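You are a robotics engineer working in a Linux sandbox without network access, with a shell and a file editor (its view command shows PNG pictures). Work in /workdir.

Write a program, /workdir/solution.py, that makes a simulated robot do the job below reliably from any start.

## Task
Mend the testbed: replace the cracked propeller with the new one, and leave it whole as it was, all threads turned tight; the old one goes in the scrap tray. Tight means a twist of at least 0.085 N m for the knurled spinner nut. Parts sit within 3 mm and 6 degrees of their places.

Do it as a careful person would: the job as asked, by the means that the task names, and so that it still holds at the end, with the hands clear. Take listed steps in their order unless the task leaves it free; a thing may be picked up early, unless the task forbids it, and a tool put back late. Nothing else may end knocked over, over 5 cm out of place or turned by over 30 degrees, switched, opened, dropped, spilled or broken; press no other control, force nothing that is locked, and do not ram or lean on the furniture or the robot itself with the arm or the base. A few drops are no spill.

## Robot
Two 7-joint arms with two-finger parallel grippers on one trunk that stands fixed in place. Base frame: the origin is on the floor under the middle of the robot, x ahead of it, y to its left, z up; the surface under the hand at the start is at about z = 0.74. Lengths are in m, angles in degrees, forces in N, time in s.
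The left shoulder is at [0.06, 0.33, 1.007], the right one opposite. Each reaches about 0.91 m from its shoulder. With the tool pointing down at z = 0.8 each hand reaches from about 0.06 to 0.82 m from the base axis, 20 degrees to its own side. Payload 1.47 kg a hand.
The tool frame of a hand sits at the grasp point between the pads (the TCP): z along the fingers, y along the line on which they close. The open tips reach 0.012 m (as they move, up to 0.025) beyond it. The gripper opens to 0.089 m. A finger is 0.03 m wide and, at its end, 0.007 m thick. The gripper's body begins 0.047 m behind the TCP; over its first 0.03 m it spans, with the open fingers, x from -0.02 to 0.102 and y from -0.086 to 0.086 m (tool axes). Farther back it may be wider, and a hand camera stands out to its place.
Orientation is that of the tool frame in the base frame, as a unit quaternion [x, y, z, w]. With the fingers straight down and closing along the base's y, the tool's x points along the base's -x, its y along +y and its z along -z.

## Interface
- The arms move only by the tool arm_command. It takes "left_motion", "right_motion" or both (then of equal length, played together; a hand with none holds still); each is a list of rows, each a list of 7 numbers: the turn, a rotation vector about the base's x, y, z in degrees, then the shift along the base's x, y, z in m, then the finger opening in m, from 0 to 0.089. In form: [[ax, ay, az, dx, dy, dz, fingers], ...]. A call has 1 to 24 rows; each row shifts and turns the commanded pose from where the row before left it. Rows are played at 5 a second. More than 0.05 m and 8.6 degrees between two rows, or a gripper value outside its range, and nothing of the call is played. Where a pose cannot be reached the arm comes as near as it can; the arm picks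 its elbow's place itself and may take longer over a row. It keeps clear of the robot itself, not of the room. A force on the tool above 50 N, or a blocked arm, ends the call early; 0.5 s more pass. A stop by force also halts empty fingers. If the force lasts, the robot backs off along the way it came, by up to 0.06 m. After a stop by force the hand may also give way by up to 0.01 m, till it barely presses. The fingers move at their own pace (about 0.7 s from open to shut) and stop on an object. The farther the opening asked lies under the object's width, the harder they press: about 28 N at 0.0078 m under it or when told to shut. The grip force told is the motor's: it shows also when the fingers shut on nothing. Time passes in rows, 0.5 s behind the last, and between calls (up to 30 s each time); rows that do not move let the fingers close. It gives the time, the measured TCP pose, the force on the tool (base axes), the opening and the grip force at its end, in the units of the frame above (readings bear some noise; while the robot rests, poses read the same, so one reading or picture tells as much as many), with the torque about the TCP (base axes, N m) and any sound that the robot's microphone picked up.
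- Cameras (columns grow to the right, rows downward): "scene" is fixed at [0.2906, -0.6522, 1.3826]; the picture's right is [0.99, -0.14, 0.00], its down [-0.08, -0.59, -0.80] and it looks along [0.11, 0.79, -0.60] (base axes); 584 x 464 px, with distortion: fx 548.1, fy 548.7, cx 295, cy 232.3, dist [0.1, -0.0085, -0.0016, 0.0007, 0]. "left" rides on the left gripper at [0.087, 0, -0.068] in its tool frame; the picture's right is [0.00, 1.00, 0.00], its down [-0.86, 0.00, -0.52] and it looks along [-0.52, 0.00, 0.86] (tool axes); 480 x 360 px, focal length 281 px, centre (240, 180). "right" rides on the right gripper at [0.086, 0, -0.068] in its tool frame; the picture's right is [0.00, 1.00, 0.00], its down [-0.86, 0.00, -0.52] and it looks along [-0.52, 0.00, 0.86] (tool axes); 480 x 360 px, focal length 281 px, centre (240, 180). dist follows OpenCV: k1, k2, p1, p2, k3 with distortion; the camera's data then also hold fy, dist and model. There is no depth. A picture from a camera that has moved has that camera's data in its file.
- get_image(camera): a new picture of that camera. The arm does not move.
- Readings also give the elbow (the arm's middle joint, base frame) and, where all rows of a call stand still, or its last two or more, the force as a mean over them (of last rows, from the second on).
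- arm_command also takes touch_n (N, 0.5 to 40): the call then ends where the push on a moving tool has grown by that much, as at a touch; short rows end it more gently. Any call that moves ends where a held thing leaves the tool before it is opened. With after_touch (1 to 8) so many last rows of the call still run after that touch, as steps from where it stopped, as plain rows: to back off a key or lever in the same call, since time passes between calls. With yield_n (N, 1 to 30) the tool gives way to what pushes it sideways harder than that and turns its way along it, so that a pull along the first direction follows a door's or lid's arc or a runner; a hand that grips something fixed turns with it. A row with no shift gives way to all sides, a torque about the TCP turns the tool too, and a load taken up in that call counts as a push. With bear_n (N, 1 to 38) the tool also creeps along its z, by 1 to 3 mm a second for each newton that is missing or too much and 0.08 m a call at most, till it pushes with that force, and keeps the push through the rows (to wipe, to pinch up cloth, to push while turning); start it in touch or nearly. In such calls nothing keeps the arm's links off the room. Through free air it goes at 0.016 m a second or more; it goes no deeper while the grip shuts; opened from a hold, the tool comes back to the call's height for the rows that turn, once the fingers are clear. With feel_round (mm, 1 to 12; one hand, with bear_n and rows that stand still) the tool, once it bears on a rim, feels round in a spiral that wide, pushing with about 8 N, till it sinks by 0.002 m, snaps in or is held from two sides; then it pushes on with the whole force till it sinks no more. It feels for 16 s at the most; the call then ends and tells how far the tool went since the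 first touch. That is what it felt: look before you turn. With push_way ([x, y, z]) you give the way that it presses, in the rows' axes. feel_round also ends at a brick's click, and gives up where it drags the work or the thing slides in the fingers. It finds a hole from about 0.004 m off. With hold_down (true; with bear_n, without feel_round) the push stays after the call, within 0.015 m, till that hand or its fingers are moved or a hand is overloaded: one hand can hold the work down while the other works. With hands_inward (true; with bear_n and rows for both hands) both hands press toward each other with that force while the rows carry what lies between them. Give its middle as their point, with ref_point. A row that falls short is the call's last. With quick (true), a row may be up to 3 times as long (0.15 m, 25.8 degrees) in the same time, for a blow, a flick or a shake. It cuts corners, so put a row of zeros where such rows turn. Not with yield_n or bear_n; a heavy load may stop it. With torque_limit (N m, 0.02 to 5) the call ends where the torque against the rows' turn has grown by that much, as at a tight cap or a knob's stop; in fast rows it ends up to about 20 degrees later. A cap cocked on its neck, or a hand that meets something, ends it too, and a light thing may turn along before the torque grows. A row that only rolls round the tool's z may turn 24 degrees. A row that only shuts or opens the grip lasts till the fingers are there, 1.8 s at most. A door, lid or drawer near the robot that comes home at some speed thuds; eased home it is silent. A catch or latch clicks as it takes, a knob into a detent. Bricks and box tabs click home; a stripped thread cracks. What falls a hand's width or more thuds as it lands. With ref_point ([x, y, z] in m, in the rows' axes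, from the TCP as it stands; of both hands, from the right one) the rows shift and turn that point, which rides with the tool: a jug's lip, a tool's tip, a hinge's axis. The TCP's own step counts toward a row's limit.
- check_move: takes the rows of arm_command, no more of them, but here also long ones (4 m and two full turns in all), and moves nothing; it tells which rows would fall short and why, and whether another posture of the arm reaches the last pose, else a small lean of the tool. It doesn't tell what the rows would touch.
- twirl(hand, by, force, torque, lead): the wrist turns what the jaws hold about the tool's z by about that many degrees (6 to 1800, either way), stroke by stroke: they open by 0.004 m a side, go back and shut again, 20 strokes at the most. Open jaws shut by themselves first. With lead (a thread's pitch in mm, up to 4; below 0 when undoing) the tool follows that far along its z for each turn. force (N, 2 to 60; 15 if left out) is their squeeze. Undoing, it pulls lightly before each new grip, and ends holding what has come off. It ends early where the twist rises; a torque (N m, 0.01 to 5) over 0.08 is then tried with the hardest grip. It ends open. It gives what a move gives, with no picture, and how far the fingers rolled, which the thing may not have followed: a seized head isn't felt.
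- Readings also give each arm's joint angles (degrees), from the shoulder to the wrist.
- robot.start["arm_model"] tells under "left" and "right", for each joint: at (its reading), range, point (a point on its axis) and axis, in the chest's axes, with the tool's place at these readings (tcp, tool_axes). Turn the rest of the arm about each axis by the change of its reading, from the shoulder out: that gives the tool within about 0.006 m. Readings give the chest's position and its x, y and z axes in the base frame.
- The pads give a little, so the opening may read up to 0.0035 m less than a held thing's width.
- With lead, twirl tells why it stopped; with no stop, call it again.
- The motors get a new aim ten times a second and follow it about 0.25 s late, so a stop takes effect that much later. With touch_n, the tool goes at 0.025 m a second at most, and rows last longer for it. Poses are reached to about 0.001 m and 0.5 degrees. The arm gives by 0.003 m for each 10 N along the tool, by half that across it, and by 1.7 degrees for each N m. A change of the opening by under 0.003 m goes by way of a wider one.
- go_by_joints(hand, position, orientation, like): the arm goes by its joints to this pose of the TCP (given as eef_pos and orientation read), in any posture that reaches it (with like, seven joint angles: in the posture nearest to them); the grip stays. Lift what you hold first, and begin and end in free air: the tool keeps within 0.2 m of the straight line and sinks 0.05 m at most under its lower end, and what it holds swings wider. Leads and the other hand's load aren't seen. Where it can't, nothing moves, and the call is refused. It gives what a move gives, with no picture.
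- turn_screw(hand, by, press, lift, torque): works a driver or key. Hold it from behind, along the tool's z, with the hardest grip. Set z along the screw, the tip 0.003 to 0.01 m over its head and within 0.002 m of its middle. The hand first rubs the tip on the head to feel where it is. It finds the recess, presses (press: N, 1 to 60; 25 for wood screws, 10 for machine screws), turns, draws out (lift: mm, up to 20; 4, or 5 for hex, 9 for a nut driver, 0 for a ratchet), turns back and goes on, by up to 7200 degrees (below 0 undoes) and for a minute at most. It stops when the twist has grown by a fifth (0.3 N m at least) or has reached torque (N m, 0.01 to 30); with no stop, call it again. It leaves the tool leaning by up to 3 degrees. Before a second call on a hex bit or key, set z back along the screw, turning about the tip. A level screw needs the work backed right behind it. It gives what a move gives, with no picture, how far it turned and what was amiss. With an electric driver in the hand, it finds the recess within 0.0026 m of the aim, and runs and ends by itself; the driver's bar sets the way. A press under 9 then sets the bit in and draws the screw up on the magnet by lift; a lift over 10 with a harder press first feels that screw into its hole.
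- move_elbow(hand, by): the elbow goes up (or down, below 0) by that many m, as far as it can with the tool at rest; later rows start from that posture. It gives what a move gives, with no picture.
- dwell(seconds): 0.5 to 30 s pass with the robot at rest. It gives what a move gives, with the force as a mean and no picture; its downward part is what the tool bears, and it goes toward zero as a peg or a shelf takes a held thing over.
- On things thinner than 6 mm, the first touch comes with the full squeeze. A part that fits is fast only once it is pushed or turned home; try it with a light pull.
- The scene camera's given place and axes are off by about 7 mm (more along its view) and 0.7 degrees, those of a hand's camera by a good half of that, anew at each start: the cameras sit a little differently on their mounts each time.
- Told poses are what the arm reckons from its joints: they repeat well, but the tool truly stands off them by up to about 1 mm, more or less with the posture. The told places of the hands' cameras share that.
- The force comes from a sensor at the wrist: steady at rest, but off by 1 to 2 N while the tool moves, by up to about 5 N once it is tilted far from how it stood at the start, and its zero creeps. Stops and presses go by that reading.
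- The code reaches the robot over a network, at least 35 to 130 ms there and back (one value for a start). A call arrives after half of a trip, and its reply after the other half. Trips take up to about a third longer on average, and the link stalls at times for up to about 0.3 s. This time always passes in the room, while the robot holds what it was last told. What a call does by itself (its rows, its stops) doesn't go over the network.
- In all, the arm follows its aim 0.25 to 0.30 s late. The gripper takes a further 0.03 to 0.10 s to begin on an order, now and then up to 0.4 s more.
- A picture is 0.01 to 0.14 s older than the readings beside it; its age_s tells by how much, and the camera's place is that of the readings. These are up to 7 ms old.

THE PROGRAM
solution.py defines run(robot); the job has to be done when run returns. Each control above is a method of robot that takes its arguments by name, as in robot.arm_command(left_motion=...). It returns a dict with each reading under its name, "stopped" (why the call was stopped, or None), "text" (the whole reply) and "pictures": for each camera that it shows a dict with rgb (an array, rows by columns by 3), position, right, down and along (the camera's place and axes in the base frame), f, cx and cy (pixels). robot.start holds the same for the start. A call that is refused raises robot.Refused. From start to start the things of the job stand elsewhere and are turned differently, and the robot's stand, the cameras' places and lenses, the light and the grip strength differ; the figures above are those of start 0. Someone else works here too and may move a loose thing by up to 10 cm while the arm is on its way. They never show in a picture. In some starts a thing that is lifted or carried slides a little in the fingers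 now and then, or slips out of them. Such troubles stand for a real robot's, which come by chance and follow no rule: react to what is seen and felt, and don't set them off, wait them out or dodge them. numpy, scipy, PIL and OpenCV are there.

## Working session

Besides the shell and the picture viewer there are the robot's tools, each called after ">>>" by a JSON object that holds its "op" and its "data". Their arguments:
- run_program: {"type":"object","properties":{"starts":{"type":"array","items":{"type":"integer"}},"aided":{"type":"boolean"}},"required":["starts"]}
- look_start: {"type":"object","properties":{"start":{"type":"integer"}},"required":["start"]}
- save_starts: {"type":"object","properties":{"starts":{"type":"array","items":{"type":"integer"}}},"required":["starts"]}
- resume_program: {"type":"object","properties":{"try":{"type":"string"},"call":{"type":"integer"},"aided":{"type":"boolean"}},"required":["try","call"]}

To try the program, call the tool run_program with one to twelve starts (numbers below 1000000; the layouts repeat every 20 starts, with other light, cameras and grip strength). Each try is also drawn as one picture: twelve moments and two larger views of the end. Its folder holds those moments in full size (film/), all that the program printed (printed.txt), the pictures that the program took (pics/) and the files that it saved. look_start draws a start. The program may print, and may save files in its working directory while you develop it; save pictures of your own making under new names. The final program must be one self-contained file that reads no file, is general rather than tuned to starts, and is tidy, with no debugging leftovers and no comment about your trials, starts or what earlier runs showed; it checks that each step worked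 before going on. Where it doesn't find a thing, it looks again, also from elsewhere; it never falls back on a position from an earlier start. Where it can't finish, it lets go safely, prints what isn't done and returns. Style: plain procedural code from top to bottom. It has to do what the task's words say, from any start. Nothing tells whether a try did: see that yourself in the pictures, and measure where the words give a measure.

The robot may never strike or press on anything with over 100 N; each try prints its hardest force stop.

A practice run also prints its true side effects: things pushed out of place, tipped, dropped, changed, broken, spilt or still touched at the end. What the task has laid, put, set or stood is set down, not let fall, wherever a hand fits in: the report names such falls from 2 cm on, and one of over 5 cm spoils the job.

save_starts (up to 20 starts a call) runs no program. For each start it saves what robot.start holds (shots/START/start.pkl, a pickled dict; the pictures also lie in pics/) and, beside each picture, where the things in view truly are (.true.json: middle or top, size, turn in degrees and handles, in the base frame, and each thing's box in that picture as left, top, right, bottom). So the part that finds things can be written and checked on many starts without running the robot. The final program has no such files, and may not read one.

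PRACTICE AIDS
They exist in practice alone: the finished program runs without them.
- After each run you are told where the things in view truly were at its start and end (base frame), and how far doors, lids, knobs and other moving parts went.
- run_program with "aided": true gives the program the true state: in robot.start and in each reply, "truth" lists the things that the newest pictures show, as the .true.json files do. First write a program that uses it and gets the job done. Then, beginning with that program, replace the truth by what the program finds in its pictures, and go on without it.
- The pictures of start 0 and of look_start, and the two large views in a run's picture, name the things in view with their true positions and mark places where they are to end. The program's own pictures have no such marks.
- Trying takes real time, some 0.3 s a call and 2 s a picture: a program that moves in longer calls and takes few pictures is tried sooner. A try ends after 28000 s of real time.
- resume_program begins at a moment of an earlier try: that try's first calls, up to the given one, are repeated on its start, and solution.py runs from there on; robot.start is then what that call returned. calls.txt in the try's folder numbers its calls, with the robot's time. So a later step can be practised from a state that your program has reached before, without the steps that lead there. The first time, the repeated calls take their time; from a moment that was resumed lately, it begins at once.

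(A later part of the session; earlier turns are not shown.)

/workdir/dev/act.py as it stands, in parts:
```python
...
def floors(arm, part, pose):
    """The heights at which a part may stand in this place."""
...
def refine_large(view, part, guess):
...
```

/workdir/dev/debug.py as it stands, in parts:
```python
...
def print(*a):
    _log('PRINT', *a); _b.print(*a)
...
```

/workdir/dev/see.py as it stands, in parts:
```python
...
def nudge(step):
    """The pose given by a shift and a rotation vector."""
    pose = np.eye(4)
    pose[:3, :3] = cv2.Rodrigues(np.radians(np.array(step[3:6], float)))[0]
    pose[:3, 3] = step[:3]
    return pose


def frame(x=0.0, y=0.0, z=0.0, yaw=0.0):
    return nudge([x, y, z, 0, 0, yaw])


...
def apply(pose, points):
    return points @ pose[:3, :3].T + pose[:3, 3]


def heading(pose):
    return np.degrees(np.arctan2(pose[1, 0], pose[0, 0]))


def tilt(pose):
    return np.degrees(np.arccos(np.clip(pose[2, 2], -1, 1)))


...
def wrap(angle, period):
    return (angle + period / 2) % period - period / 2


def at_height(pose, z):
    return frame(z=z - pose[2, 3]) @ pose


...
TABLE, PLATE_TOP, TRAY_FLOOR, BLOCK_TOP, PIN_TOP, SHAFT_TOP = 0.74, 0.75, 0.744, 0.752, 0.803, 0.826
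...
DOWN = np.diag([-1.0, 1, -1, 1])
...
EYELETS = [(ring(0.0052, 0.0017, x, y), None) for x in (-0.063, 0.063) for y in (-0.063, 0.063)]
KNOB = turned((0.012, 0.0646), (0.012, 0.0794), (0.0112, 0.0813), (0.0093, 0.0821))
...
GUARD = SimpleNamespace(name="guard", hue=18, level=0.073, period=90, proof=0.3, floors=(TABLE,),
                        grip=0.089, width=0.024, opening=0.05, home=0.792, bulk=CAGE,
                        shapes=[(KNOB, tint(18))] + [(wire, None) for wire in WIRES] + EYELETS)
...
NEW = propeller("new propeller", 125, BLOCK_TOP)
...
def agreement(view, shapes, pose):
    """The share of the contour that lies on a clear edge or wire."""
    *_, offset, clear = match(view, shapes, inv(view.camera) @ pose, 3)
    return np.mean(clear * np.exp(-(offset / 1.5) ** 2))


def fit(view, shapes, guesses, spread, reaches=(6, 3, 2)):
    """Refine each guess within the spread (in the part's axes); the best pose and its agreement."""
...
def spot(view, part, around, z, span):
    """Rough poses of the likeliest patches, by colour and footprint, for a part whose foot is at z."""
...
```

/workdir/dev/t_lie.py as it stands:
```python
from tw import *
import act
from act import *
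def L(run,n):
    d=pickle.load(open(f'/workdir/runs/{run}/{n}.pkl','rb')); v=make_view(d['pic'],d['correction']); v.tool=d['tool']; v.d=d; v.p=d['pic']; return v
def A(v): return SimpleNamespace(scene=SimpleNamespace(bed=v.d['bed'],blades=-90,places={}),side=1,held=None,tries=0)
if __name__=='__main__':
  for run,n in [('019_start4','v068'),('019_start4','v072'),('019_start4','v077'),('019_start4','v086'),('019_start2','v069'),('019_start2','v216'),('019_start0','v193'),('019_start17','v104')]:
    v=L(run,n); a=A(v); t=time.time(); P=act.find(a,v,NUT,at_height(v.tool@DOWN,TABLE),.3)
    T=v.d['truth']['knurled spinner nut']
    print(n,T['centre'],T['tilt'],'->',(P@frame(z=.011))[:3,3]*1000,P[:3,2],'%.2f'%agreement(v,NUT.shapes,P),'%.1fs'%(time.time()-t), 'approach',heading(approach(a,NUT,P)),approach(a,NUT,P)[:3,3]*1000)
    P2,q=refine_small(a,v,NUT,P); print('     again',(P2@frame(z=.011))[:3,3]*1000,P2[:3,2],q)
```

View /workdir/m.png

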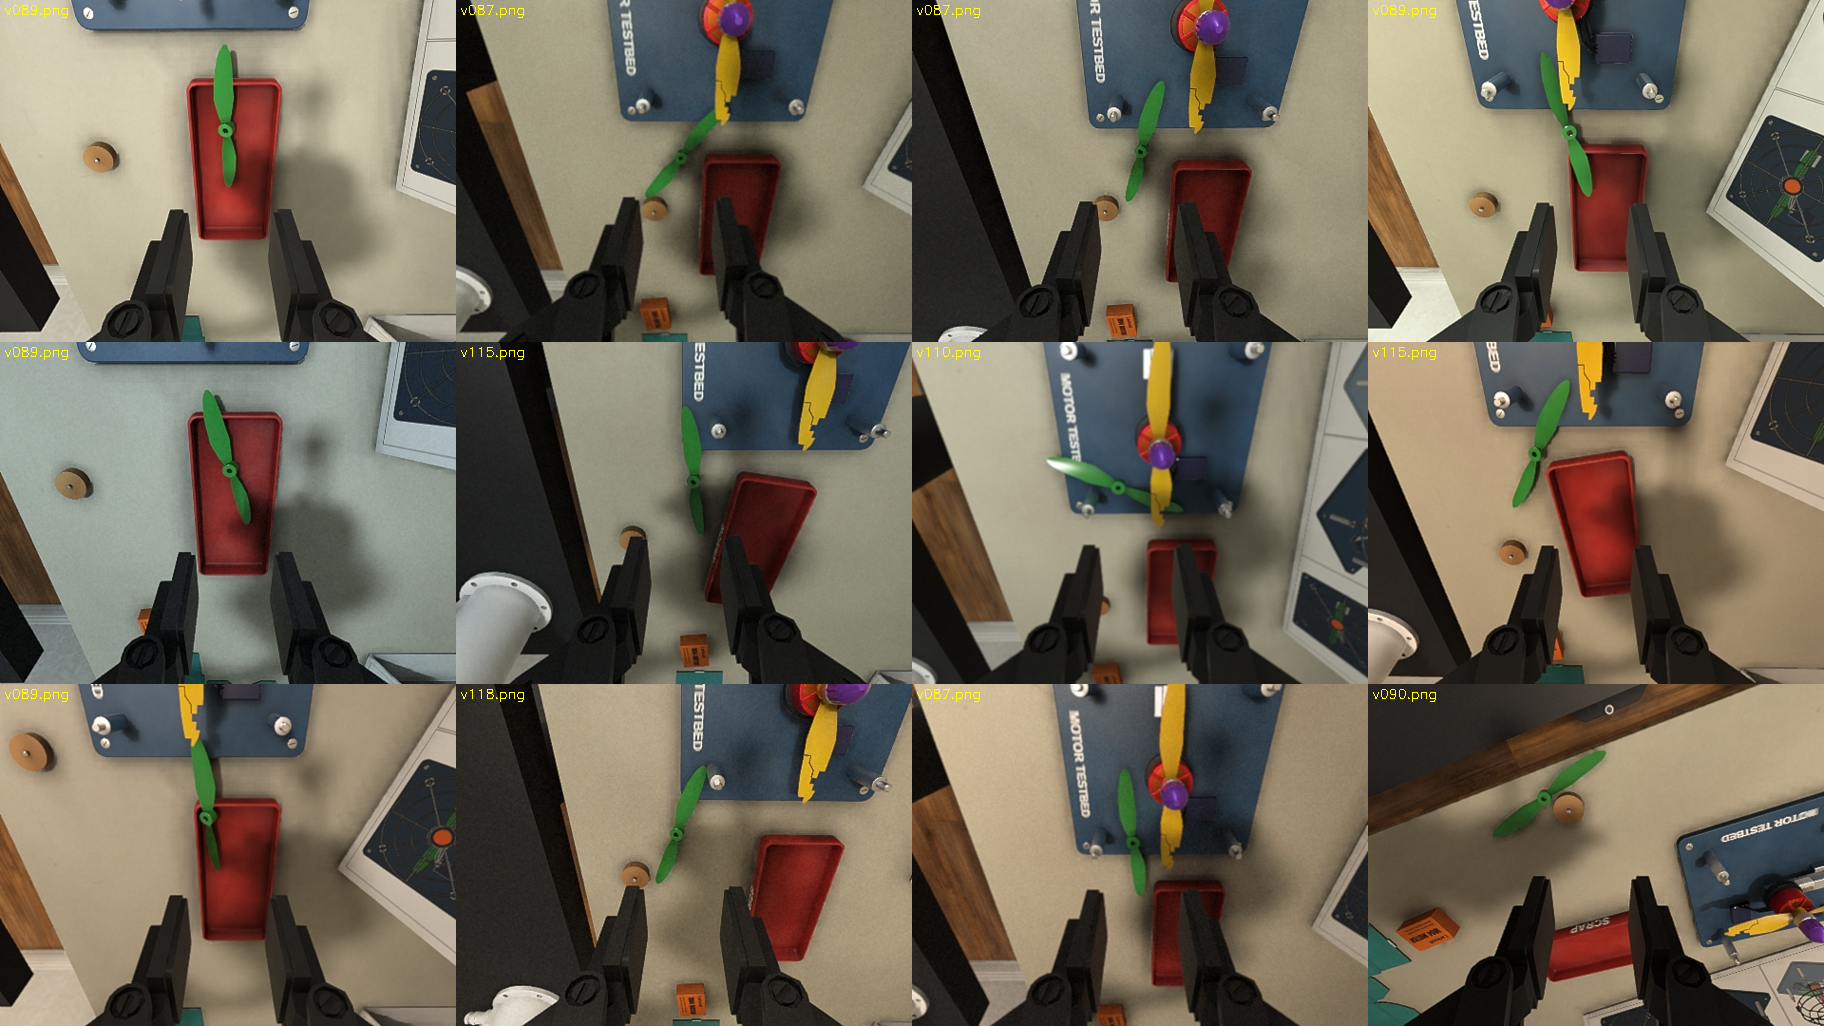

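```bash
cd /workdir/dev
cat tw.py | head -20; cat > t_crook.py <<'E'
from t_lie import *
import glob, sys
from multiprocessing import Pool
RINGS = GUARD.shapes[:5]
def crooked_guard(view, guess):
    pivot = frame(z=GUARD.level)
    knob = [(apply(inv(pivot), KNOB), GUARD.shapes[0][1])]
    middle, _ = fit(view, knob, [guess @ pivot], [0.02, 0.02, 0.02, 0, 0, 0], (8, 4, 2))
    poses = [middle @ nudge([0, 0, 0, a, b, 0]) @ inv(pivot) for a, b in product(range(-24, 25, 6), repeat=2)]
    poses.sort(key=lambda pose: -agreement(view, RINGS, pose))
    pose, q = fit(view, RINGS, poses[:4], [0.005, 0.005, 0.005, 5, 5, 0], (8, 5, 3, 2))
    pose = max((pose @ frame(yaw=yaw) for yaw in range(45)), key=lambda pose: agreement(view, GUARD.shapes, pose))
    pose, share = fit(view, GUARD.shapes, [pose], [0.003, 0.003, 0.003, 2, 2, 3])
    pose = max((pose, pose @ frame(yaw=45)), key=lambda pose: agreement(view, EYELETS, pose))
    return pose, share, middle
def job(f):
    run, n = f.split('/')[-2], f.split('/')[-1][:-4]
    v = L(run, n); a = A(v); T = v.d['truth']['wire guard']; t = time.time(); out = []
    around = at_height(v.tool @ DOWN, TABLE)
    gs = [g for z in (TABLE, PLATE_TOP, GUARD.home) for g in spot(v, GUARD, around, z, 0.3) if z in floors(a, GUARD, g)]
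    for g in gs:
        F, fq = refine_large(v, GUARD, g)
        P, q, M = crooked_guard(v, g)
        out.append('%s %s true t%d y%d | flat q %.2f t%.0f | q %.2f err %s t%.1f y%.1f knob %s' % (run, n, T['tilt'], T['yaw'], fq, tilt(F), q, (((P @ frame(z=.041))[:3, 3] - T['centre']) * 1000).round(1), tilt(P), wrap(heading(P) - T['yaw'], 90), ((M[:3,3] - (P @ frame(z=GUARD.level))[:3, 3]) * 1000).round(1)))
    return '\n'.join(out) + ' %.1fs' % (time.time() - t)
if __name__ == '__main__':
    fs = [f for d in sorted(glob.glob('../runs/026_*')) for f in sorted(glob.glob(d + '/v*.pkl'))[-3:]]
    with Pool(4) as p:
        for r in p.imap(job, fs): print(r)
E
nproc; time python3 t_crook.py
```

```text
import sys,time; sys.path.insert(0,'/workdir/dev')
from dv import load,STARTS,show,grid,pickle,glob
from see import *
np.set_printoptions(suppress=True,linewidth=200,precision=2)
MOUNT=pickle.load(open('/workdir/dev/mount.pkl','rb')); CAL=pickle.load(open('/workdir/dev/cal1.pkl','rb'))
def V(s,n,h=None,cal=True):
    p=load(s,n); h=h or ('right' if n.startswith(('r_','old','new')) else 'left')
    v=make_view(p,CAL[s,h] if cal else np.eye(4)); v.p=p; v.tool=v.told@inv(MOUNT[s,h]); return v
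NAME={'guard':'wire guard','nut':'knurled spinner nut','washer':'thick washer'}
def true(v,part):
    if part is PLATE:
        return None
    t=v.p['truth'][NAME.get(part.name,part.name)]; c=t['centre']
    return frame(c[0],c[1],t['foot_top_z'][0],t['yaw'])
def axis(s):
    c=np.array(load(s,'r_survey')['truth']['wire guard']['centre'])*[1,1,0]
    c=np.round((c-[.013,0,0])/.05)*.05+[.013,0,0]
    return frame(c[0],c[1],TABLE)
def err(P,T,period):
    d,r=difference(T,P); return np.r_[d*1000,wrap(heading(P)-heading(T),period) if period else 0,tilt(P)]
2
026_start0 v034 true t18 y-75 | flat q 0.26 t4 | q 0.71 err [-0.8  0.5  0.4] t17.8 y0.1 knob [ 0.3 -1.7  1.7]
026_start0 v034 true t18 y-75 | flat q 0.26 t4 | q 0.71 err [-0.8  0.5  0.4] t17.8 y0.1 knob [ 0.3 -1.7  1.7]
026_start0 v034 true t18 y-75 | flat q 0.25 t2 | q 0.69 err [-0.8  0.5  0.5] t17.8 y0.3 knob [ 0.3 -1.6  1.5]
026_start0 v034 true t18 y-75 | flat q 0.05 t1 | q 0.10 err [-139.   -33.7    5.7] t31.8 y-8.8 knob [-5.5  6.4 -6.3] 9.5s
026_start0 v037 true t18 y-75 | flat q 0.21 t1 | q 0.24 err [ 291.6 -131.3  -27. ] t9.1 y18.0 knob [-6.9  1.2  2. ]
026_start0 v037 true t18 y-75 | flat q 0.24 t1 | q 0.69 err [0.2 0.4 0.8] t18.0 y0.2 knob [-0.7  0.3  0. ]
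026_start0 v037 true t18 y-75 | flat q 0.19 t1 | q 0.25 err [ 318.4 -134.   -39.9] t5.4 y25.3 knob [-11.2   3.5   6. ]
026_start0 v037 true t18 y-75 | flat q 0.24 t2 | q 0.69 err [0.2 0.4 0.8] t18.0 y0.2 knob [-0.7  0.3 -0.1] 7.7s
026_start0 v040 true t18 y-75 | flat q 0.07 t1 | q 0.08 err [-90.2 190.3 -10.7] t19.7 y-28.3 knob [-3.4  6.9 -4.3]
026_start0 v040 true t18 y-75 | flat q 0.15 t2 | q 0.16 err [ -40.2 -227.1  -26.8] t15.4 y32.8 knob [ 1.  -1.5 -0.3]
026_start0 v040 true t18 y-75 | flat q 0.14 t1 | q 0.17 err [ -31.  -224.5  -19.9] t20.6 y-32.1 knob [-1.4 -0.3 -2.4]
026_start0 v040 true t18 y-75 | flat q 0.09 t1 | q 0.12 err [-132.8   95.6  -18.4] t30.3 y-0.3 knob [10.  -5.5 11.6] 8.2s
026_start10 v034 true t14 y-90 | flat q 0.12 t1 | q 0.16 err [-203.3  228.6  -29.1] t23.7 y44.7 knob [ 7.3 -6.6  7. ]
026_start10 v034 true t14 y-90 | flat q 0.10 t2 | q 0.16 err [-163.2  213.6  -15.6] t26.5 y-14.6 knob [ 3.3 -1.6 -1.3]
026_start10 v034 true t14 y-90 | flat q 0.31 t2 | q 0.71 err [-0.6  0.1  0.4] t13.6 y-0.4 knob [-0.2 -1.8  2.2]
026_start10 v034 true t14 y-90 | flat q 0.31 t2 | q 0.71 err [-0.6  0.1  0.4] t13.6 y-0.4 knob [-0.2 -1.8  2.2] 9.2s
026_start10 v037 true t14 y-90 | flat q 0.18 t1 | q 0.22 err [170.2 -67.6 -23.3] t29.7 y4.0 knob [ -3.  -10.7  -1.9]
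026_start10 v037 true t14 y-90 | flat q 0.22 t2 | q 0.25 err [261.2  95.4 -30.7] t29.5 y27.5 knob [-0.1 -0.6 -1.5]
026_start10 v037 true t14 y-90 | flat q 0.31 t2 | q 0.69 err [-0.3 -0.7  0.6] t13.9 y-0.4 knob [-0.7  0.1  0.5] 7.3s
026_start10 v041 true t14 y-90 | flat q 0.13 t0 | q 0.16 err [ -76.  -208.6  -27.6] t20.1 y-23.9 knob [-1.9 -3.  -1.2]
026_start10 v041 true t14 y-90 | flat q 0.30 t3 | q 0.71 err [-1.7 -0.2  1.8] t14.0 y-0.2 knob [-1.4  0.1 -2.1]
026_start10 v041 true t14 y-90 | flat q 0.32 t4 | q 0.71 err [-1.7 -0.2  1.8] t14.0 y-0.2 knob [-1.5  0.1 -2.3]
026_start10 v041 true t14 y-90 | flat q 0.32 t4 | q 0.71 err [-1.7 -0.2  1.8] t14.0 y-0.1 knob [-1.2  0.2 -1.8] 8.3s
026_start11 v034 true t4 y-32 | flat q 0.64 t4 | q 0.65 err [ 0.3  0.3 -0.3] t3.9 y0.5 knob [ 0.7  1.3 -1.9]
026_start11 v034 true t4 y-32 | flat q 0.65 t4 | q 0.65 err [ 0.4  0.3 -0.3] t3.9 y0.6 knob [ 0.7  1.3 -1.9]
026_start11 v034 true t4 y-32 | flat q 0.04 t1 | q 0.08 err [-223.4  -93.3   27.8] t33.1 y-37.8 knob [-15.9   9.  -19.6]
026_start11 v034 true t4 y-32 | flat q 0.14 t1 | q 0.16 err [-198.3  108.6   10. ] t23.2 y15.2 knob [-4.7  8.3 -6. ] 10.2s
026_start11 v037 true t4 y-32 | flat q 0.58 t4 | q 0.59 err [ 1.9 -1.5 -0.7] t4.0 y0.4 knob [ 2.8  1.2 -3.2]
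026_start11 v037 true t4 y-32 | flat q 0.58 t4 | q 0.60 err [ 1.9 -1.6 -0.7] t4.0 y0.4 knob [ 2.8  1.2 -3.3]
026_start11 v037 true t4 y-32 | flat q 0.58 t4 | q 0.59 err [ 1.9 -1.6 -0.7] t4.0 y0.3 knob [ 2.6  1.2 -3.1]
026_start11 v037 true t4 y-32 | flat q 0.58 t4 | q 0.60 err [ 1.8 -1.6 -0.7] t4.0 y0.4 knob [ 2.7  1.1 -3.2]
026_start11 v037 true t4 y-32 | flat q 0.09 t1 | q 0.11 err [ -88.6 -154.5  -10.4] t22.9 y32.3 knob [-5.9  8.1 19.2] 12.5s
026_start11 v040 true t4 y-32 | flat q 0.57 t5 | q 0.58 err [-2.2 -0.7  0.8] t4.7 y-44.5 knob [-2.5 -0.6 -9.6]
026_start11 v040 true t4 y-32 | flat q 0.10 t1 | q 0.12 err [-231.1  -36.8   -6.1] t14.8 y-36.9 knob [1.  0.4 2.3]
026_start11 v040 true t4 y-32 | flat q 0.08 t1 | q 0.12 err [-232.8  -39.4   -5.4] t27.3 y11.0 knob [ 0.4 -0.3 -2.1]
026_start11 v040 true t4 y-32 | flat q 0.10 t0 | q 0.14 err [-157.9 -332.5   -2.2] t35.5 y-17.9 knob [-0.2 -0.6  0.2] 9.7s
026_start12 v034 true t17 y-90 | flat q 0.05 t1 | q 0.10 err [-158.7   -1.    -0.8] t31.4 y11.8 knob [-7.6  2.4 -5.4]
026_start12 v034 true t17 y-90 | flat q 0.26 t3 | q 0.65 err [0.5 0.5 0.6] t16.6 y-0.3 knob [-0.2 -2.4  4.3]
026_start12 v034 true t17 y-90 | flat q 0.28 t4 | q 0.66 err [0.5 0.5 0.6] t16.6 y-0.2 knob [-0.1 -2.4  4.4] 5.2s
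026_start12 v037 true t17 y-90 | flat q 0.31 t3 | q 0.70 err [ 1.9 -0.2  1.1] t17.0 y-0.1 knob [-0.4  0.5 -0.2]
026_start12 v037 true t17 y-90 | flat q 0.32 t4 | q 0.70 err [ 1.9 -0.2  1.1] t17.0 y-0.1 knob [-0.5  0.5 -0. ]
026_start12 v037 true t17 y-90 | flat q 0.33 t4 | q 0.70 err [ 1.9 -0.2  1.1] t17.0 y-0.1 knob [-0.5  0.5 -0.1] 7.8s
026_start12 v040 true t17 y-90 | flat q 0.11 t1 | q 0.18 err [-152.1  -69.   -16.8] t22.1 y-27.2 knob [-1.3 -1.9 -0.5]
026_start12 v040 true t17 y-90 | flat q 0.14 t1 | q 0.19 err [-156.2  -55.1  -20.1] t20.4 y12.5 knob [-2.7 -2.3 -3.2]
026_start12 v040 true t17 y-90 | flat q 0.25 t2 | q 0.70 err [ 0.1 -1.   1.5] t17.0 y-0.0 knob [-1.7 -0.2 -2.9]
026_start12 v040 true t17 y-90 | flat q 0.26 t2 | q 0.70 err [ 0.1 -1.   1.5] t17.0 y-0.0 knob [-2.3 -0.7 -4. ] 10.2s
026_start13 v035 true t12 y-90 | flat q 0.12 t0 | q 0.12 err [-157.7  244.7  -26.9] t6.9 y24.1 knob [-1.   2.6 -2.4]
026_start13 v035 true t12 y-90 | flat q 0.07 t1 | q 0.13 err [-192.   206.4  -25. ] t34.6 y41.9 knob [ 5.1 -7.6  4.7]
026_start13 v035 true t12 y-90 | flat q 0.24 t1 | q 0.66 err [-0.6  0.7 -0.1] t11.6 y-0.0 knob [-0.  -1.4  2.6]
026_start13 v035 true t12 y-90 | flat q 0.27 t1 | q 0.66 err [-0.6  0.7 -0. ] t11.6 y0.0 knob [ 0.  -1.5  2.8] 7.9s
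026_start13 v038 true t12 y-90 | flat q 0.12 t1 | q 0.19 err [ 189.  -110.1  -23.7] t33.4 y29.2 knob [12.  -0.3 -6.8]
026_start13 v038 true t12 y-90 | flat q 0.15 t0 | q 0.20 err [ 187.3 -109.2  -23.3] t34.7 y40.6 knob [15.  -0.9 -7.4]
026_start13 v038 true t12 y-90 | flat q 0.19 t2 | q 0.19 err [194.3 152.5 -31. ] t21.6 y3.7 knob [-5.3 -6.5  0.2]
026_start13 v038 true t12 y-90 | flat q 0.23 t0 | q 0.68 err [-0.5 -0.2 -0.3] t11.8 y-0.1 knob [-0.2 -0.1  0.3]
026_start13 v038 true t12 y-90 | flat q 0.29 t0 | q 0.68 err [-0.5 -0.2 -0.3] t11.8 y-0.1 knob [-0.2 -0.1  0.2] 12.2s
026_start13 v041 true t12 y-90 | flat q 0.05 t1 | q 0.06 err [-157.4  246.6  -23.4] t28.0 y-22.0 knob [ 6.  -2.4 -2.4]
026_start13 v041 true t12 y-90 | flat q 0.07 t1 | q 0.08 err [-249.7  260.2  -23.3] t26.5 y39.8 knob [-0.8  4.7 -0.2]
026_start13 v041 true t12 y-90 | flat q 0.09 t1 | q 0.10 err [-243.7  251.6  -20. ] t27.8 y33.1 knob [3.9 9.1 3.1] 6.8s
026_start14 v034 true t17 y-90 | flat q 0.09 t1 | q 0.12 err [-267.9  240.6  -17.7] t23.3 y41.4 knob [ 0.8 -4.7  3.3]
026_start14 v034 true t17 y-90 | flat q 0.12 t1 | q 0.15 err [-176.3  292.5  -14.9] t15.0 y-1.9 knob [0.2 0.  0.2]
026_start14 v034 true t17 y-90 | flat q 0.28 t3 | q 0.67 err [-0.5  0.9 -0.1] t16.5 y-0.1 knob [-0.3 -3.1  5.5]
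026_start14 v034 true t17 y-90 | flat q 0.28 t3 | q 0.67 err [-0.5  0.9 -0.1] t16.5 y-0.1 knob [-0.3 -3.1  5.4]
026_start14 v034 true t17 y-90 | flat q 0.31 t5 | q 0.67 err [-0.5  0.9 -0.1] t16.5 y-0.1 knob [-0.3 -3.1  5.5] 11.7s
026_start14 v037 true t17 y-90 | flat q 0.19 t1 | q 0.21 err [ 243.5 -154.7  -25.1] t30.1 y-25.5 knob [-1.8  0.  -1.7]
026_start14 v037 true t17 y-90 | flat q 0.30 t3 | q 0.66 err [-0.4 -0.2 -0.6] t16.8 y-0.2 knob [-0.7  0.4  0.4]
026_start14 v037 true t17 y-90 | flat q 0.33 t6 | q 0.66 err [-0.4 -0.2 -0.6] t16.8 y-0.2 knob [-0.8  0.4  0.6] 6.6s
026_start14 v041 true t17 y-90 | flat q 0.05 t1 | q 0.08 err [-132.7  240.1  -10. ] t25.7 y-28.5 knob [-2.9  1.8 -1.8]
026_start14 v041 true t17 y-90 | flat q 0.13 t0 | q 0.18 err [ -96.5 -173.7  -20.4] t29.7 y20.2 knob [ 0.6  0.6 -1.8]
026_start14 v041 true t17 y-90 | flat q 0.28 t2 | q 0.71 err [-1.5  1.2  0.4] t16.7 y0.0 knob [-1.7 -0.3 -3.1]
026_start14 v041 true t17 y-90 | flat q 0.28 t2 | q 0.71 err [-1.5  1.2  0.4] t16.7 y0.0 knob [-1.9 -0.5 -3.4] 9.4s
026_start2 v034 true t18 y-77 | flat q 0.24 t4 | q 0.68 err [-0.  -0.8  1.6] t17.5 y-0.3 knob [ 0.  -1.6  1.4]
026_start2 v034 true t18 y-77 | flat q 0.23 t2 | q 0.68 err [-0.  -0.8  1.6] t17.5 y-0.3 knob [-0.1 -1.2  0.9]
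026_start2 v034 true t18 y-77 | flat q 0.04 t0 | q 0.09 err [-167.9  -43.    -3.2] t30.0 y21.6 knob [-5.7  5.2 -3.1]
026_start2 v034 true t18 y-77 | flat q 0.12 t1 | q 0.14 err [-134.3  113.7    1.8] t13.1 y-21.9 knob [ -5.3  20.5 -14. ] 8.1s
026_start2 v037 true t18 y-77 | flat q 0.26 t2 | q 0.62 err [0.2 0.2 1.5] t17.4 y-0.4 knob [ 0.8  0.8 -2.4]
026_start2 v037 true t18 y-77 | flat q 0.27 t3 | q 0.62 err [0.2 0.2 1.6] t17.4 y-0.4 knob [ 0.5  0.7 -2. ] 5.9s
026_start2 v040 true t18 y-77 | flat q 0.11 t1 | q 0.13 err [-271.8  218.8  -24. ] t34.6 y18.7 knob [ 5.9 -9.4  9.7]
026_start2 v040 true t18 y-77 | flat q 0.09 t2 | q 0.12 err [-234.9  208.3   -9.4] t21.2 y10.2 knob [ 6.5  4.3 -2.7]
026_start2 v040 true t18 y-77 | flat q 0.10 t2 | q 0.12 err [-236.8  209.1  -10.9] t21.2 y10.2 knob [6.6 0.3 0.2]
026_start2 v040 true t18 y-77 | flat q 0.09 t1 | q 0.12 err [-238.5  207.8  -13.8] t23.9 y-29.4 knob [10.9  3.3  2.6] 9.9s
026_start3 v034 true t18 y-92 | flat q 0.21 t1 | q 0.64 err [-0.4 -0.2  1.5] t17.4 y0.2 knob [ 0.2 -2.9  5.6]
026_start3 v034 true t18 y-92 | flat q 0.26 t3 | q 0.64 err [-0.4 -0.2  1.5] t17.4 y0.2 knob [ 0.2 -2.9  5.8]
026_start3 v034 true t18 y-92 | flat q 0.16 t0 | q 0.15 err [-122.5  186.7  -16.4] t24.1 y-16.2 knob [-7.1  2.6  3.1]
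026_start3 v034 true t18 y-92 | flat q 0.10 t1 | q 0.15 err [-140.    95.6    0.9] t27.6 y-25.5 knob [-0.3  3.   1.1] 10.0s
026_start3 v037 true t18 y-92 | flat q 0.23 t1 | q 0.25 err [303.4 -87.1 -37.3] t13.7 y-34.1 knob [-9.6  2.   4.5]
026_start3 v037 true t18 y-92 | flat q 0.26 t3 | q 0.66 err [ 1.  -0.4  1.3] t17.9 y0.0 knob [ 0.2  0.5 -1.2]
026_start3 v037 true t18 y-92 | flat q 0.28 t3 | q 0.66 err [ 1.  -0.4  1.3] t17.9 y0.0 knob [ 0.1  0.5 -1. ]
026_start3 v037 true t18 y-92 | flat q 0.11 t0 | q 0.20 err [  1.1 -91.1 -54.7] t28.7 y20.0 knob [-4.5  1.7  8.6] 9.3s
026_start3 v040 true t18 y-92 | flat q 0.25 t2 | q 0.64 err [-0.1 -1.8  1.8] t17.7 y0.2 knob [-2.8 -1.  -4.1]
026_start3 v040 true t18 y-92 | flat q 0.28 t3 | q 0.64 err [-0.2 -1.8  1.8] t17.7 y0.2 knob [-2.5 -0.8 -3.7]
026_start3 v040 true t18 y-92 | flat q 0.11 t1 | q 0.16 err [-134.2  156.7   -7.3] t19.0 y-42.5 knob [ 5.6 -0.5  5.2]
026_start3 v040 true t18 y-92 | flat q 0.08 t1 | q 0.11 err [-106.5  219.3   -8.1] t24.2 y3.9 knob [-1.1  3.9 -2.7] 9.5s
026_start5 v034 true t18 y-84 | flat q 0.27 t4 | q 0.68 err [0.  0.2 1.7] t17.3 y-0.1 knob [ 0.1 -1.2  0.5]
026_start5 v034 true t18 y-84 | flat q 0.25 t1 | q 0.68 err [0.  0.2 1.7] t17.3 y-0.1 knob [-0.  -0.7 -0.7]
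026_start5 v034 true t18 y-84 | flat q 0.05 t1 | q 0.10 err [-147.1  -26.4   -9.3] t29.8 y27.3 knob [0.6 5.  3.9]
026_start5 v034 true t18 y-84 | flat q 0.12 t1 | q 0.14 err [-123.1  171.8   -2.8] t20.4 y-25.3 knob [ 1.3  8.4 -7.4] 10.0s
026_start5 v037 true t18 y-84 | flat q 0.25 t1 | q 0.27 err [ 328.7 -122.   -36.9] t5.4 y44.2 knob [-13.    9.5   8.4]
026_start5 v037 true t18 y-84 | flat q 0.24 t2 | q 0.28 err [ 327.2 -121.4  -35.5] t6.7 y33.8 knob [-14.3  10.6   8.8]
026_start5 v037 true t18 y-84 | flat q 0.22 t1 | q 0.66 err [0.1 0.8 1.6] t17.4 y-0.1 knob [-0.9  0.4  0.5]
026_start5 v037 true t18 y-84 | flat q 0.27 t2 | q 0.66 err [0.1 0.8 1.6] t17.4 y-0.1 knob [-0.8  0.2  0.5] 9.9s
026_start5 v040 true t18 y-84 | flat q 0.13 t2 | q 0.17 err [-119.9 -194.8  -11.5] t39.7 y-44.4 knob [ -0.5 -12.5   7. ]
026_start5 v040 true t18 y-84 | flat q 0.12 t1 | q 0.15 err [-140.4  -77.   -20.5] t10.2 y26.4 knob [-2.4 -1.6  0.6]
026_start5 v040 true t18 y-84 | flat q 0.13 t0 | q 0.15 err [-144.3  -77.7  -21.3] t9.8 y-20.7 knob [-2.4 -1.1 -0.3]
026_start5 v040 true t18 y-84 | flat q 0.25 t3 | q 0.67 err [ 1.3 -0.1  2.2] t17.6 y-0.1 knob [-0.6  0.2 -1.3] 9.2s
026_start6 v034 true t18 y-91 | flat q 0.23 t3 | q 0.63 err [-0.1  0.7  1. ] t17.9 y-0.4 knob [ 0.2 -3.1  6. ]
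026_start6 v034 true t18 y-91 | flat q 0.22 t0 | q 0.63 err [-0.1  0.7  1. ] t17.9 y-0.4 knob [ 0.2 -3.1  5.9]
026_start6 v034 true t18 y-91 | flat q 0.05 t1 | q 0.07 err [-157.6  -11.5   -2.8] t30.3 y21.8 knob [-3.4  1.1 -3.6]
026_start6 v034 true t18 y-91 | flat q 0.10 t0 | q 0.11 err [-124.3  178.9   -0.5] t29.5 y-28.7 knob [-1.4 11.8 -9.1] 9.2s
026_start6 v037 true t18 y-91 | flat q 0.17 t1 | q 0.25 err [238.2 -30.1 -18.9] t11.9 y40.1 knob [ 6.6 -2.5 -4.5]
026_start6 v037 true t18 y-91 | flat q 0.27 t3 | q 0.66 err [0.7 1.1 1.4] t17.8 y-0.5 knob [-1.1  0.2  1.2]
026_start6 v037 true t18 y-91 | flat q 0.22 t3 | q 0.66 err [0.7 1.1 1.4] t17.8 y-0.5 knob [-1.1  0.2  1.1]
026_start6 v037 true t18 y-91 | flat q 0.18 t1 | q 0.23 err [163.1  88.7 -14.4] t31.3 y36.2 knob [-6.3  0.1 -3. ] 8.1s
026_start6 v041 true t18 y-91 | flat q 0.23 t3 | q 0.61 err [0.6 0.8 2. ] t18.2 y-0.4 knob [-2.4 -0.7 -3.6]
026_start6 v041 true t18 y-91 | flat q 0.21 t1 | q 0.61 err [0.6 0.8 2. ] t18.2 y-0.4 knob [-3.  -1.  -4.4]
026_start6 v041 true t18 y-91 | flat q 0.15 t0 | q 0.15 err [-149.8   22.1  -14. ] t2.7 y-42.7 knob [3.9 1.1 3.6]
026_start6 v041 true t18 y-91 | flat q 0.10 t1 | q 0.13 err [-144.3   -0.7  -11.9] t26.6 y-31.8 knob [-1.2  2.8  1.2] 8.2s
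026_start7 v034 true t14 y-89 | flat q 0.09 t1 | q 0.13 err [-190.1  273.8  -30.3] t29.5 y33.8 knob [-1.3 -2.7  5.8]
026_start7 v034 true t14 y-89 | flat q 0.08 t1 | q 0.12 err [-142.9  233.2  -20.9] t28.8 y-19.7 knob [-6.4  0.   3.7]
026_start7 v034 true t14 y-89 | flat q 0.29 t3 | q 0.65 err [0.4 0.5 1. ] t14.0 y-0.2 knob [-0.2 -3.1  5.1]
026_start7 v034 true t14 y-89 | flat q 0.29 t2 | q 0.65 err [0.4 0.5 1. ] t14.0 y-0.2 knob [-0.2 -3.1  5.1] 7.9s
026_start7 v037 true t14 y-89 | flat q 0.15 t1 | q 0.18 err [219.9  77.5 -27. ] t28.7 y36.4 knob [ 1.1 -1.6 -2.3]
026_start7 v037 true t14 y-89 | flat q 0.34 t4 | q 0.67 err [ 0.5 -0.5  0.5] t14.5 y43.9 knob [-0.9  0.2  0.9]
026_start7 v037 true t14 y-89 | flat q 0.34 t4 | q 0.67 err [ 0.4 -0.5  0.5] t14.5 y43.9 knob [-0.9  0.1  0.8]
026_start7 v037 true t14 y-89 | flat q 0.19 t0 | q 0.25 err [-21.5 -27.4   8.1] t28.7 y-40.8 knob [-0.1 -0.8  8.1] 8.5s
026_start7 v040 true t14 y-89 | flat q 0.17 t0 | q 0.18 err [ -93.4 -189.4  -24.8] t26.3 y43.9 knob [ 5.5 -3.1  1.5]
026_start7 v040 true t14 y-89 | flat q 0.34 t4 | q 0.69 err [-0.8  0.7  1.2] t14.5 y-0.0 knob [-2.2 -0.6 -3.9]
026_start7 v040 true t14 y-89 | flat q 0.35 t4 | q 0.69 err [-0.8  0.7  1.2] t14.5 y-0.0 knob [-2.1 -0.5 -3.6]
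026_start7 v040 true t14 y-89 | flat q 0.34 t5 | q 0.69 err [-0.8  0.7  1.2] t14.5 y-0.1 knob [-2.2 -0.5 -3.8] 8.6s
026_start9 v034 true t19 y-71 | flat q 0.22 t2 | q 0.68 err [-0.2 -0.7  1.2] t18.8 y-0.7 knob [ 0.3 -2.9  4.4]
026_start9 v034 true t19 y-71 | flat q 0.22 t3 | q 0.69 err [-0.2 -0.7  1.2] t18.8 y-0.8 knob [ 0.3 -2.8  4.4] 5.4s
026_start9 v037 true t19 y-71 | flat q 0.23 t2 | q 0.64 err [-0.9 -1.6  1.1] t19.0 y-0.6 knob [ 2.   1.  -4.8]
026_start9 v037 true t19 y-71 | flat q 0.24 t3 | q 0.64 err [-0.9 -1.6  1.1] t19.0 y-0.6 knob [ 1.5  1.  -4.1]
026_start9 v037 true t19 y-71 | flat q 0.17 t2 | q 0.23 err [163.2 -87.1 -14.6] t26.5 y36.9 knob [ 10.8  -0.6 -10.7]
026_start9 v037 true t19 y-71 | flat q 0.19 t1 | q 0.22 err [181.9 -79.5 -26.3] t25.7 y28.6 knob [-6.8 -6.3  1.1] 7.3s
026_start9 v040 true t19 y-71 | flat q 0.13 t1 | q 0.17 err [-182.4   -8.9  -18.3] t28.0 y24.3 knob [7.8 2.3 6.9]
026_start9 v040 true t19 y-71 | flat q 0.25 t4 | q 0.67 err [-1.1  0.8  1.9] t18.7 y-0.5 knob [1.1 0.3 1. ]
026_start9 v040 true t19 y-71 | flat q 0.28 t4 | q 0.67 err [-1.1  0.8  1.9] t18.7 y-0.5 knob [1.1 0.3 1.1]
026_start9 v040 true t19 y-71 | flat q 0.15 t1 | q 0.18 err [-148.7    8.5  -11.6] t21.6 y11.3 knob [ 3.2 -0.1  1.4] 6.8s
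real	1m19.904s
user	2m31.624s
sys	0m1.934s
```

```bash
cd /workdir/dev; cat > t_crookp.py <<'E'
from t_lie import *
import glob, sys
from multiprocessing import Pool
OVER = nudge([0, 0, 0, 180, 0, 0])
def crooked_prop(view, part, guess):
    pivot = frame(z=0.0045)
    shapes = [(apply(inv(pivot), c), w) for c, w in part.shapes]
    res = []
    for roll in (0, 180):
        pose, share = fit(view, shapes, [guess @ pivot @ nudge([0, 0, 0, 0, b, 0]) @ nudge([0, 0, 0, roll, 0, 0]) for b in (-14, 0, 14)], [0.01, 0.01, 0.01, 8, 10, 5], (12, 8, 5, 3, 2))
        res.append((pose @ inv(pivot), share))
    return res
def job(f):
    run, n = f.split('/')[-2], f.split('/')[-1][:-4]
    v = L(run, n); a = A(v); T = v.d['truth']['new propeller']; t = time.time(); out = []
    around = at_height(v.tool @ DOWN, TABLE)
    gs = spot(v, NEW, around, PLATE_TOP, 0.3)[:1]
    for g in gs:
        F, fq = max((refine_large(v, NEW, h) for z in (TABLE, BLOCK_TOP) for h in spot(v, NEW, around, z, 0.3)[:1]), key=lambda r: r[1])
        r = crooked_prop(v, NEW, g); P, q = max(r, key=lambda x: x[1])
        out.append('%s %s t%3d | flat q %.2f err %s | q %.2f %.2f err %s t%.0f y%.1f' % (run[4:], n, T['tilt'], fq, (((F @ frame(z=.0045))[:3, 3] - T['centre']) * 1000).round(), r[0][1], r[1][1], (((P @ frame(z=.0045))[:3, 3] - T['centre']) * 1000).round(), tilt(P), wrap(heading(P) - T['yaw'], 180)))
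    return '\n'.join(out) + ' %.1fs' % (time.time() - t)
if __name__ == '__main__':
    fs = [f for d in sorted(glob.glob('../runs/027_*')) for f in sorted(glob.glob(d + '/v*.pkl'))[-3:]]
    with Pool(2) as p:
        for r in p.imap(job, fs): print(r)
E
time python3 t_crookp.py
```

```text
start0 v089 t 18 | flat q 0.64 err [ 0. -2. -0.] | q 0.93 0.45 err [0. 1. 4.] t17 y-0.2 0.9s
start0 v092 t 18 | flat q 0.63 err [ 0.  3. -1.] | q 0.94 0.47 err [-1. -0.  1.] t19 y0.7 0.9s
start0 v095 t 18 | flat q 0.68 err [ 1.  0. -1.] | q 0.94 0.55 err [ 2. -1.  2.] t16 y-1.2 0.8s
start10 v115 t 19 | flat q 0.70 err [ 2. -0.  7.] | q 0.93 0.51 err [2. 1. 3.] t18 y0.0 0.9s
start10 v119 t 19 | flat q 0.61 err [ 1. -0. -5.] | q 0.88 0.44 err [ 0. -0. -1.] t20 y0.2 0.9s
start10 v123 t 19 | flat q 0.67 err [-2. -2. -5.] | q 0.85 0.59 err [ 3. -2.  3.] t16 y-0.7 0.9s
start11 v087 t  0 | flat q 0.91 err [-0.  2.  2.] | q 0.92 0.43 err [-0.  2.  3.] t2 y0.2 0.8s
start11 v090 t  0 | flat q 0.92 err [-2.  1.  3.] | q 0.93 0.53 err [-1.  1. -0.] t3 y-0.2 0.8s
start11 v094 t  0 | flat q 0.64 err [-4. -4. -9.] | q 0.70 0.46 err [ -8.  -4. -16.] t10 y5.6 0.8s
start12 v089 t147 | flat q 0.38 err [ 3. -9. -5.] | q 0.58 0.87 err [0. 0. 2.] t152 y-0.2 0.9s
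start12 v093 t147 | flat q 0.44 err [  5.   3. -16.] | q 0.41 0.92 err [-1. -1.  2.] t149 y0.0 0.9s
start12 v097 t147 | flat q 0.36 err [-19.  72.  -4.] | q 0.53 0.33 err [-0. 74. 28.] t9 y12.9 0.9s
start13 v118 t 18 | flat q 0.70 err [ 0. -0. -4.] | q 0.93 0.47 err [ 0. -0. -2.] t19 y-0.6 0.9s
start13 v122 t 18 | flat q 0.68 err [-0.  1. -4.] | q 0.94 0.46 err [-1.  1. -0.] t18 y-0.1 0.8s
start13 v126 t 18 | flat q 0.64 err [-2. -3. -4.] | q 0.84 0.53 err [1. 0. 3.] t16 y-1.0 0.9s
start14 v090 t  0 | flat q 0.90 err [-1. -0.  0.] | q 0.91 0.42 err [-0. -1. -5.] t3 y-0.4 0.8s
start14 v094 t  0 | flat q 0.89 err [-0. -0.  1.] | q 0.88 0.51 err [1. 0. 3.] t0 y0.2 0.8s
start14 v099 t  0 | flat q 0.76 err [-0. -1. -0.] | q 0.76 0.24 err [-0. -1. -1.] t1 y-0.1 0.9s
start2 v087 t  8 | flat q 0.72 err [ 2.  1. -3.] | q 0.83 0.50 err [  1.  -4. -11.] t11 y-0.6 0.9s
start2 v090 t  8 | flat q 0.82 err [ 2.  1. -2.] | q 0.92 0.54 err [ 1.  1. -1.] t10 y0.3 0.9s
start2 v093 t  8 | flat q 0.85 err [-1. -0. -3.] | q 0.93 0.48 err [1. 1. 1.] t8 y0.4 0.8s
start3 v087 t 20 | flat q 0.65 err [0. 1. 8.] | q 0.93 0.46 err [1. 1. 1.] t21 y0.1 0.9s
start3 v090 t 20 | flat q 0.65 err [ 1. -1. -5.] | q 0.94 0.52 err [ 1. -1. -1.] t21 y-0.1 0.8s
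start3 v094 t 20 | flat q 0.67 err [ 0. -1. -5.] | q 0.90 0.56 err [2. 1. 1.] t19 y-0.2 0.9s
start5 v089 t 24 | flat q 0.59 err [ -2.  -3. -17.] | q 0.84 0.46 err [ 1. -0. -1.] t23 y0.9 0.9s
start5 v093 t 24 | flat q 0.58 err [ 4. -5. -4.] | q 0.92 0.51 err [1. 1. 0.] t22 y-0.8 0.9s
start5 v096 t 24 | flat q 0.64 err [-10.  -1. -16.] | q 0.87 0.52 err [ 1. -0.  2.] t26 y1.4 0.8s
start6 v089 t 17 | flat q 0.68 err [ 0. -2.  1.] | q 0.93 0.47 err [0. 1. 6.] t16 y0.1 0.9s
start6 v092 t 17 | flat q 0.62 err [  4.  -1. -11.] | q 0.94 0.55 err [-1. -0.  2.] t19 y1.3 0.9s
start6 v096 t 17 | flat q 0.69 err [-1.  1.  1.] | q 0.93 0.51 err [-0. -1.  1.] t15 y-1.0 0.9s
start7 v115 t162 | flat q 0.38 err [ 1. -5. -5.] | q 0.48 0.81 err [-1.  0.  0.] t164 y0.5 0.9s
start7 v119 t162 | flat q 0.39 err [-6.  6.  7.] | q 0.39 0.81 err [-2.  1.  0.] t160 y-0.0 0.9s
start7 v122 t162 | flat q 0.41 err [-0. -9. -5.] | q 0.58 0.90 err [ 1. -1.  2.] t164 y0.1 0.9s
start9 v110 t180 | flat q 0.39 err [ 5. -7. -9.] | q 0.42 0.64 err [1. 3. 8.] t174 y-1.3 0.9s
start9 v114 t180 | flat q 0.42 err [-3.  2. -9.] | q 0.43 0.81 err [-1.  2.  6.] t176 y-0.2 0.9s
start9 v117 t180 | flat q 0.45 err [-6. -2. -9.] | q 0.48 0.82 err [ 0. -1.  4.] t179 y0.1 0.8s
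real	0m16.390s
user	0m30.775s
sys	0m1.153s
```

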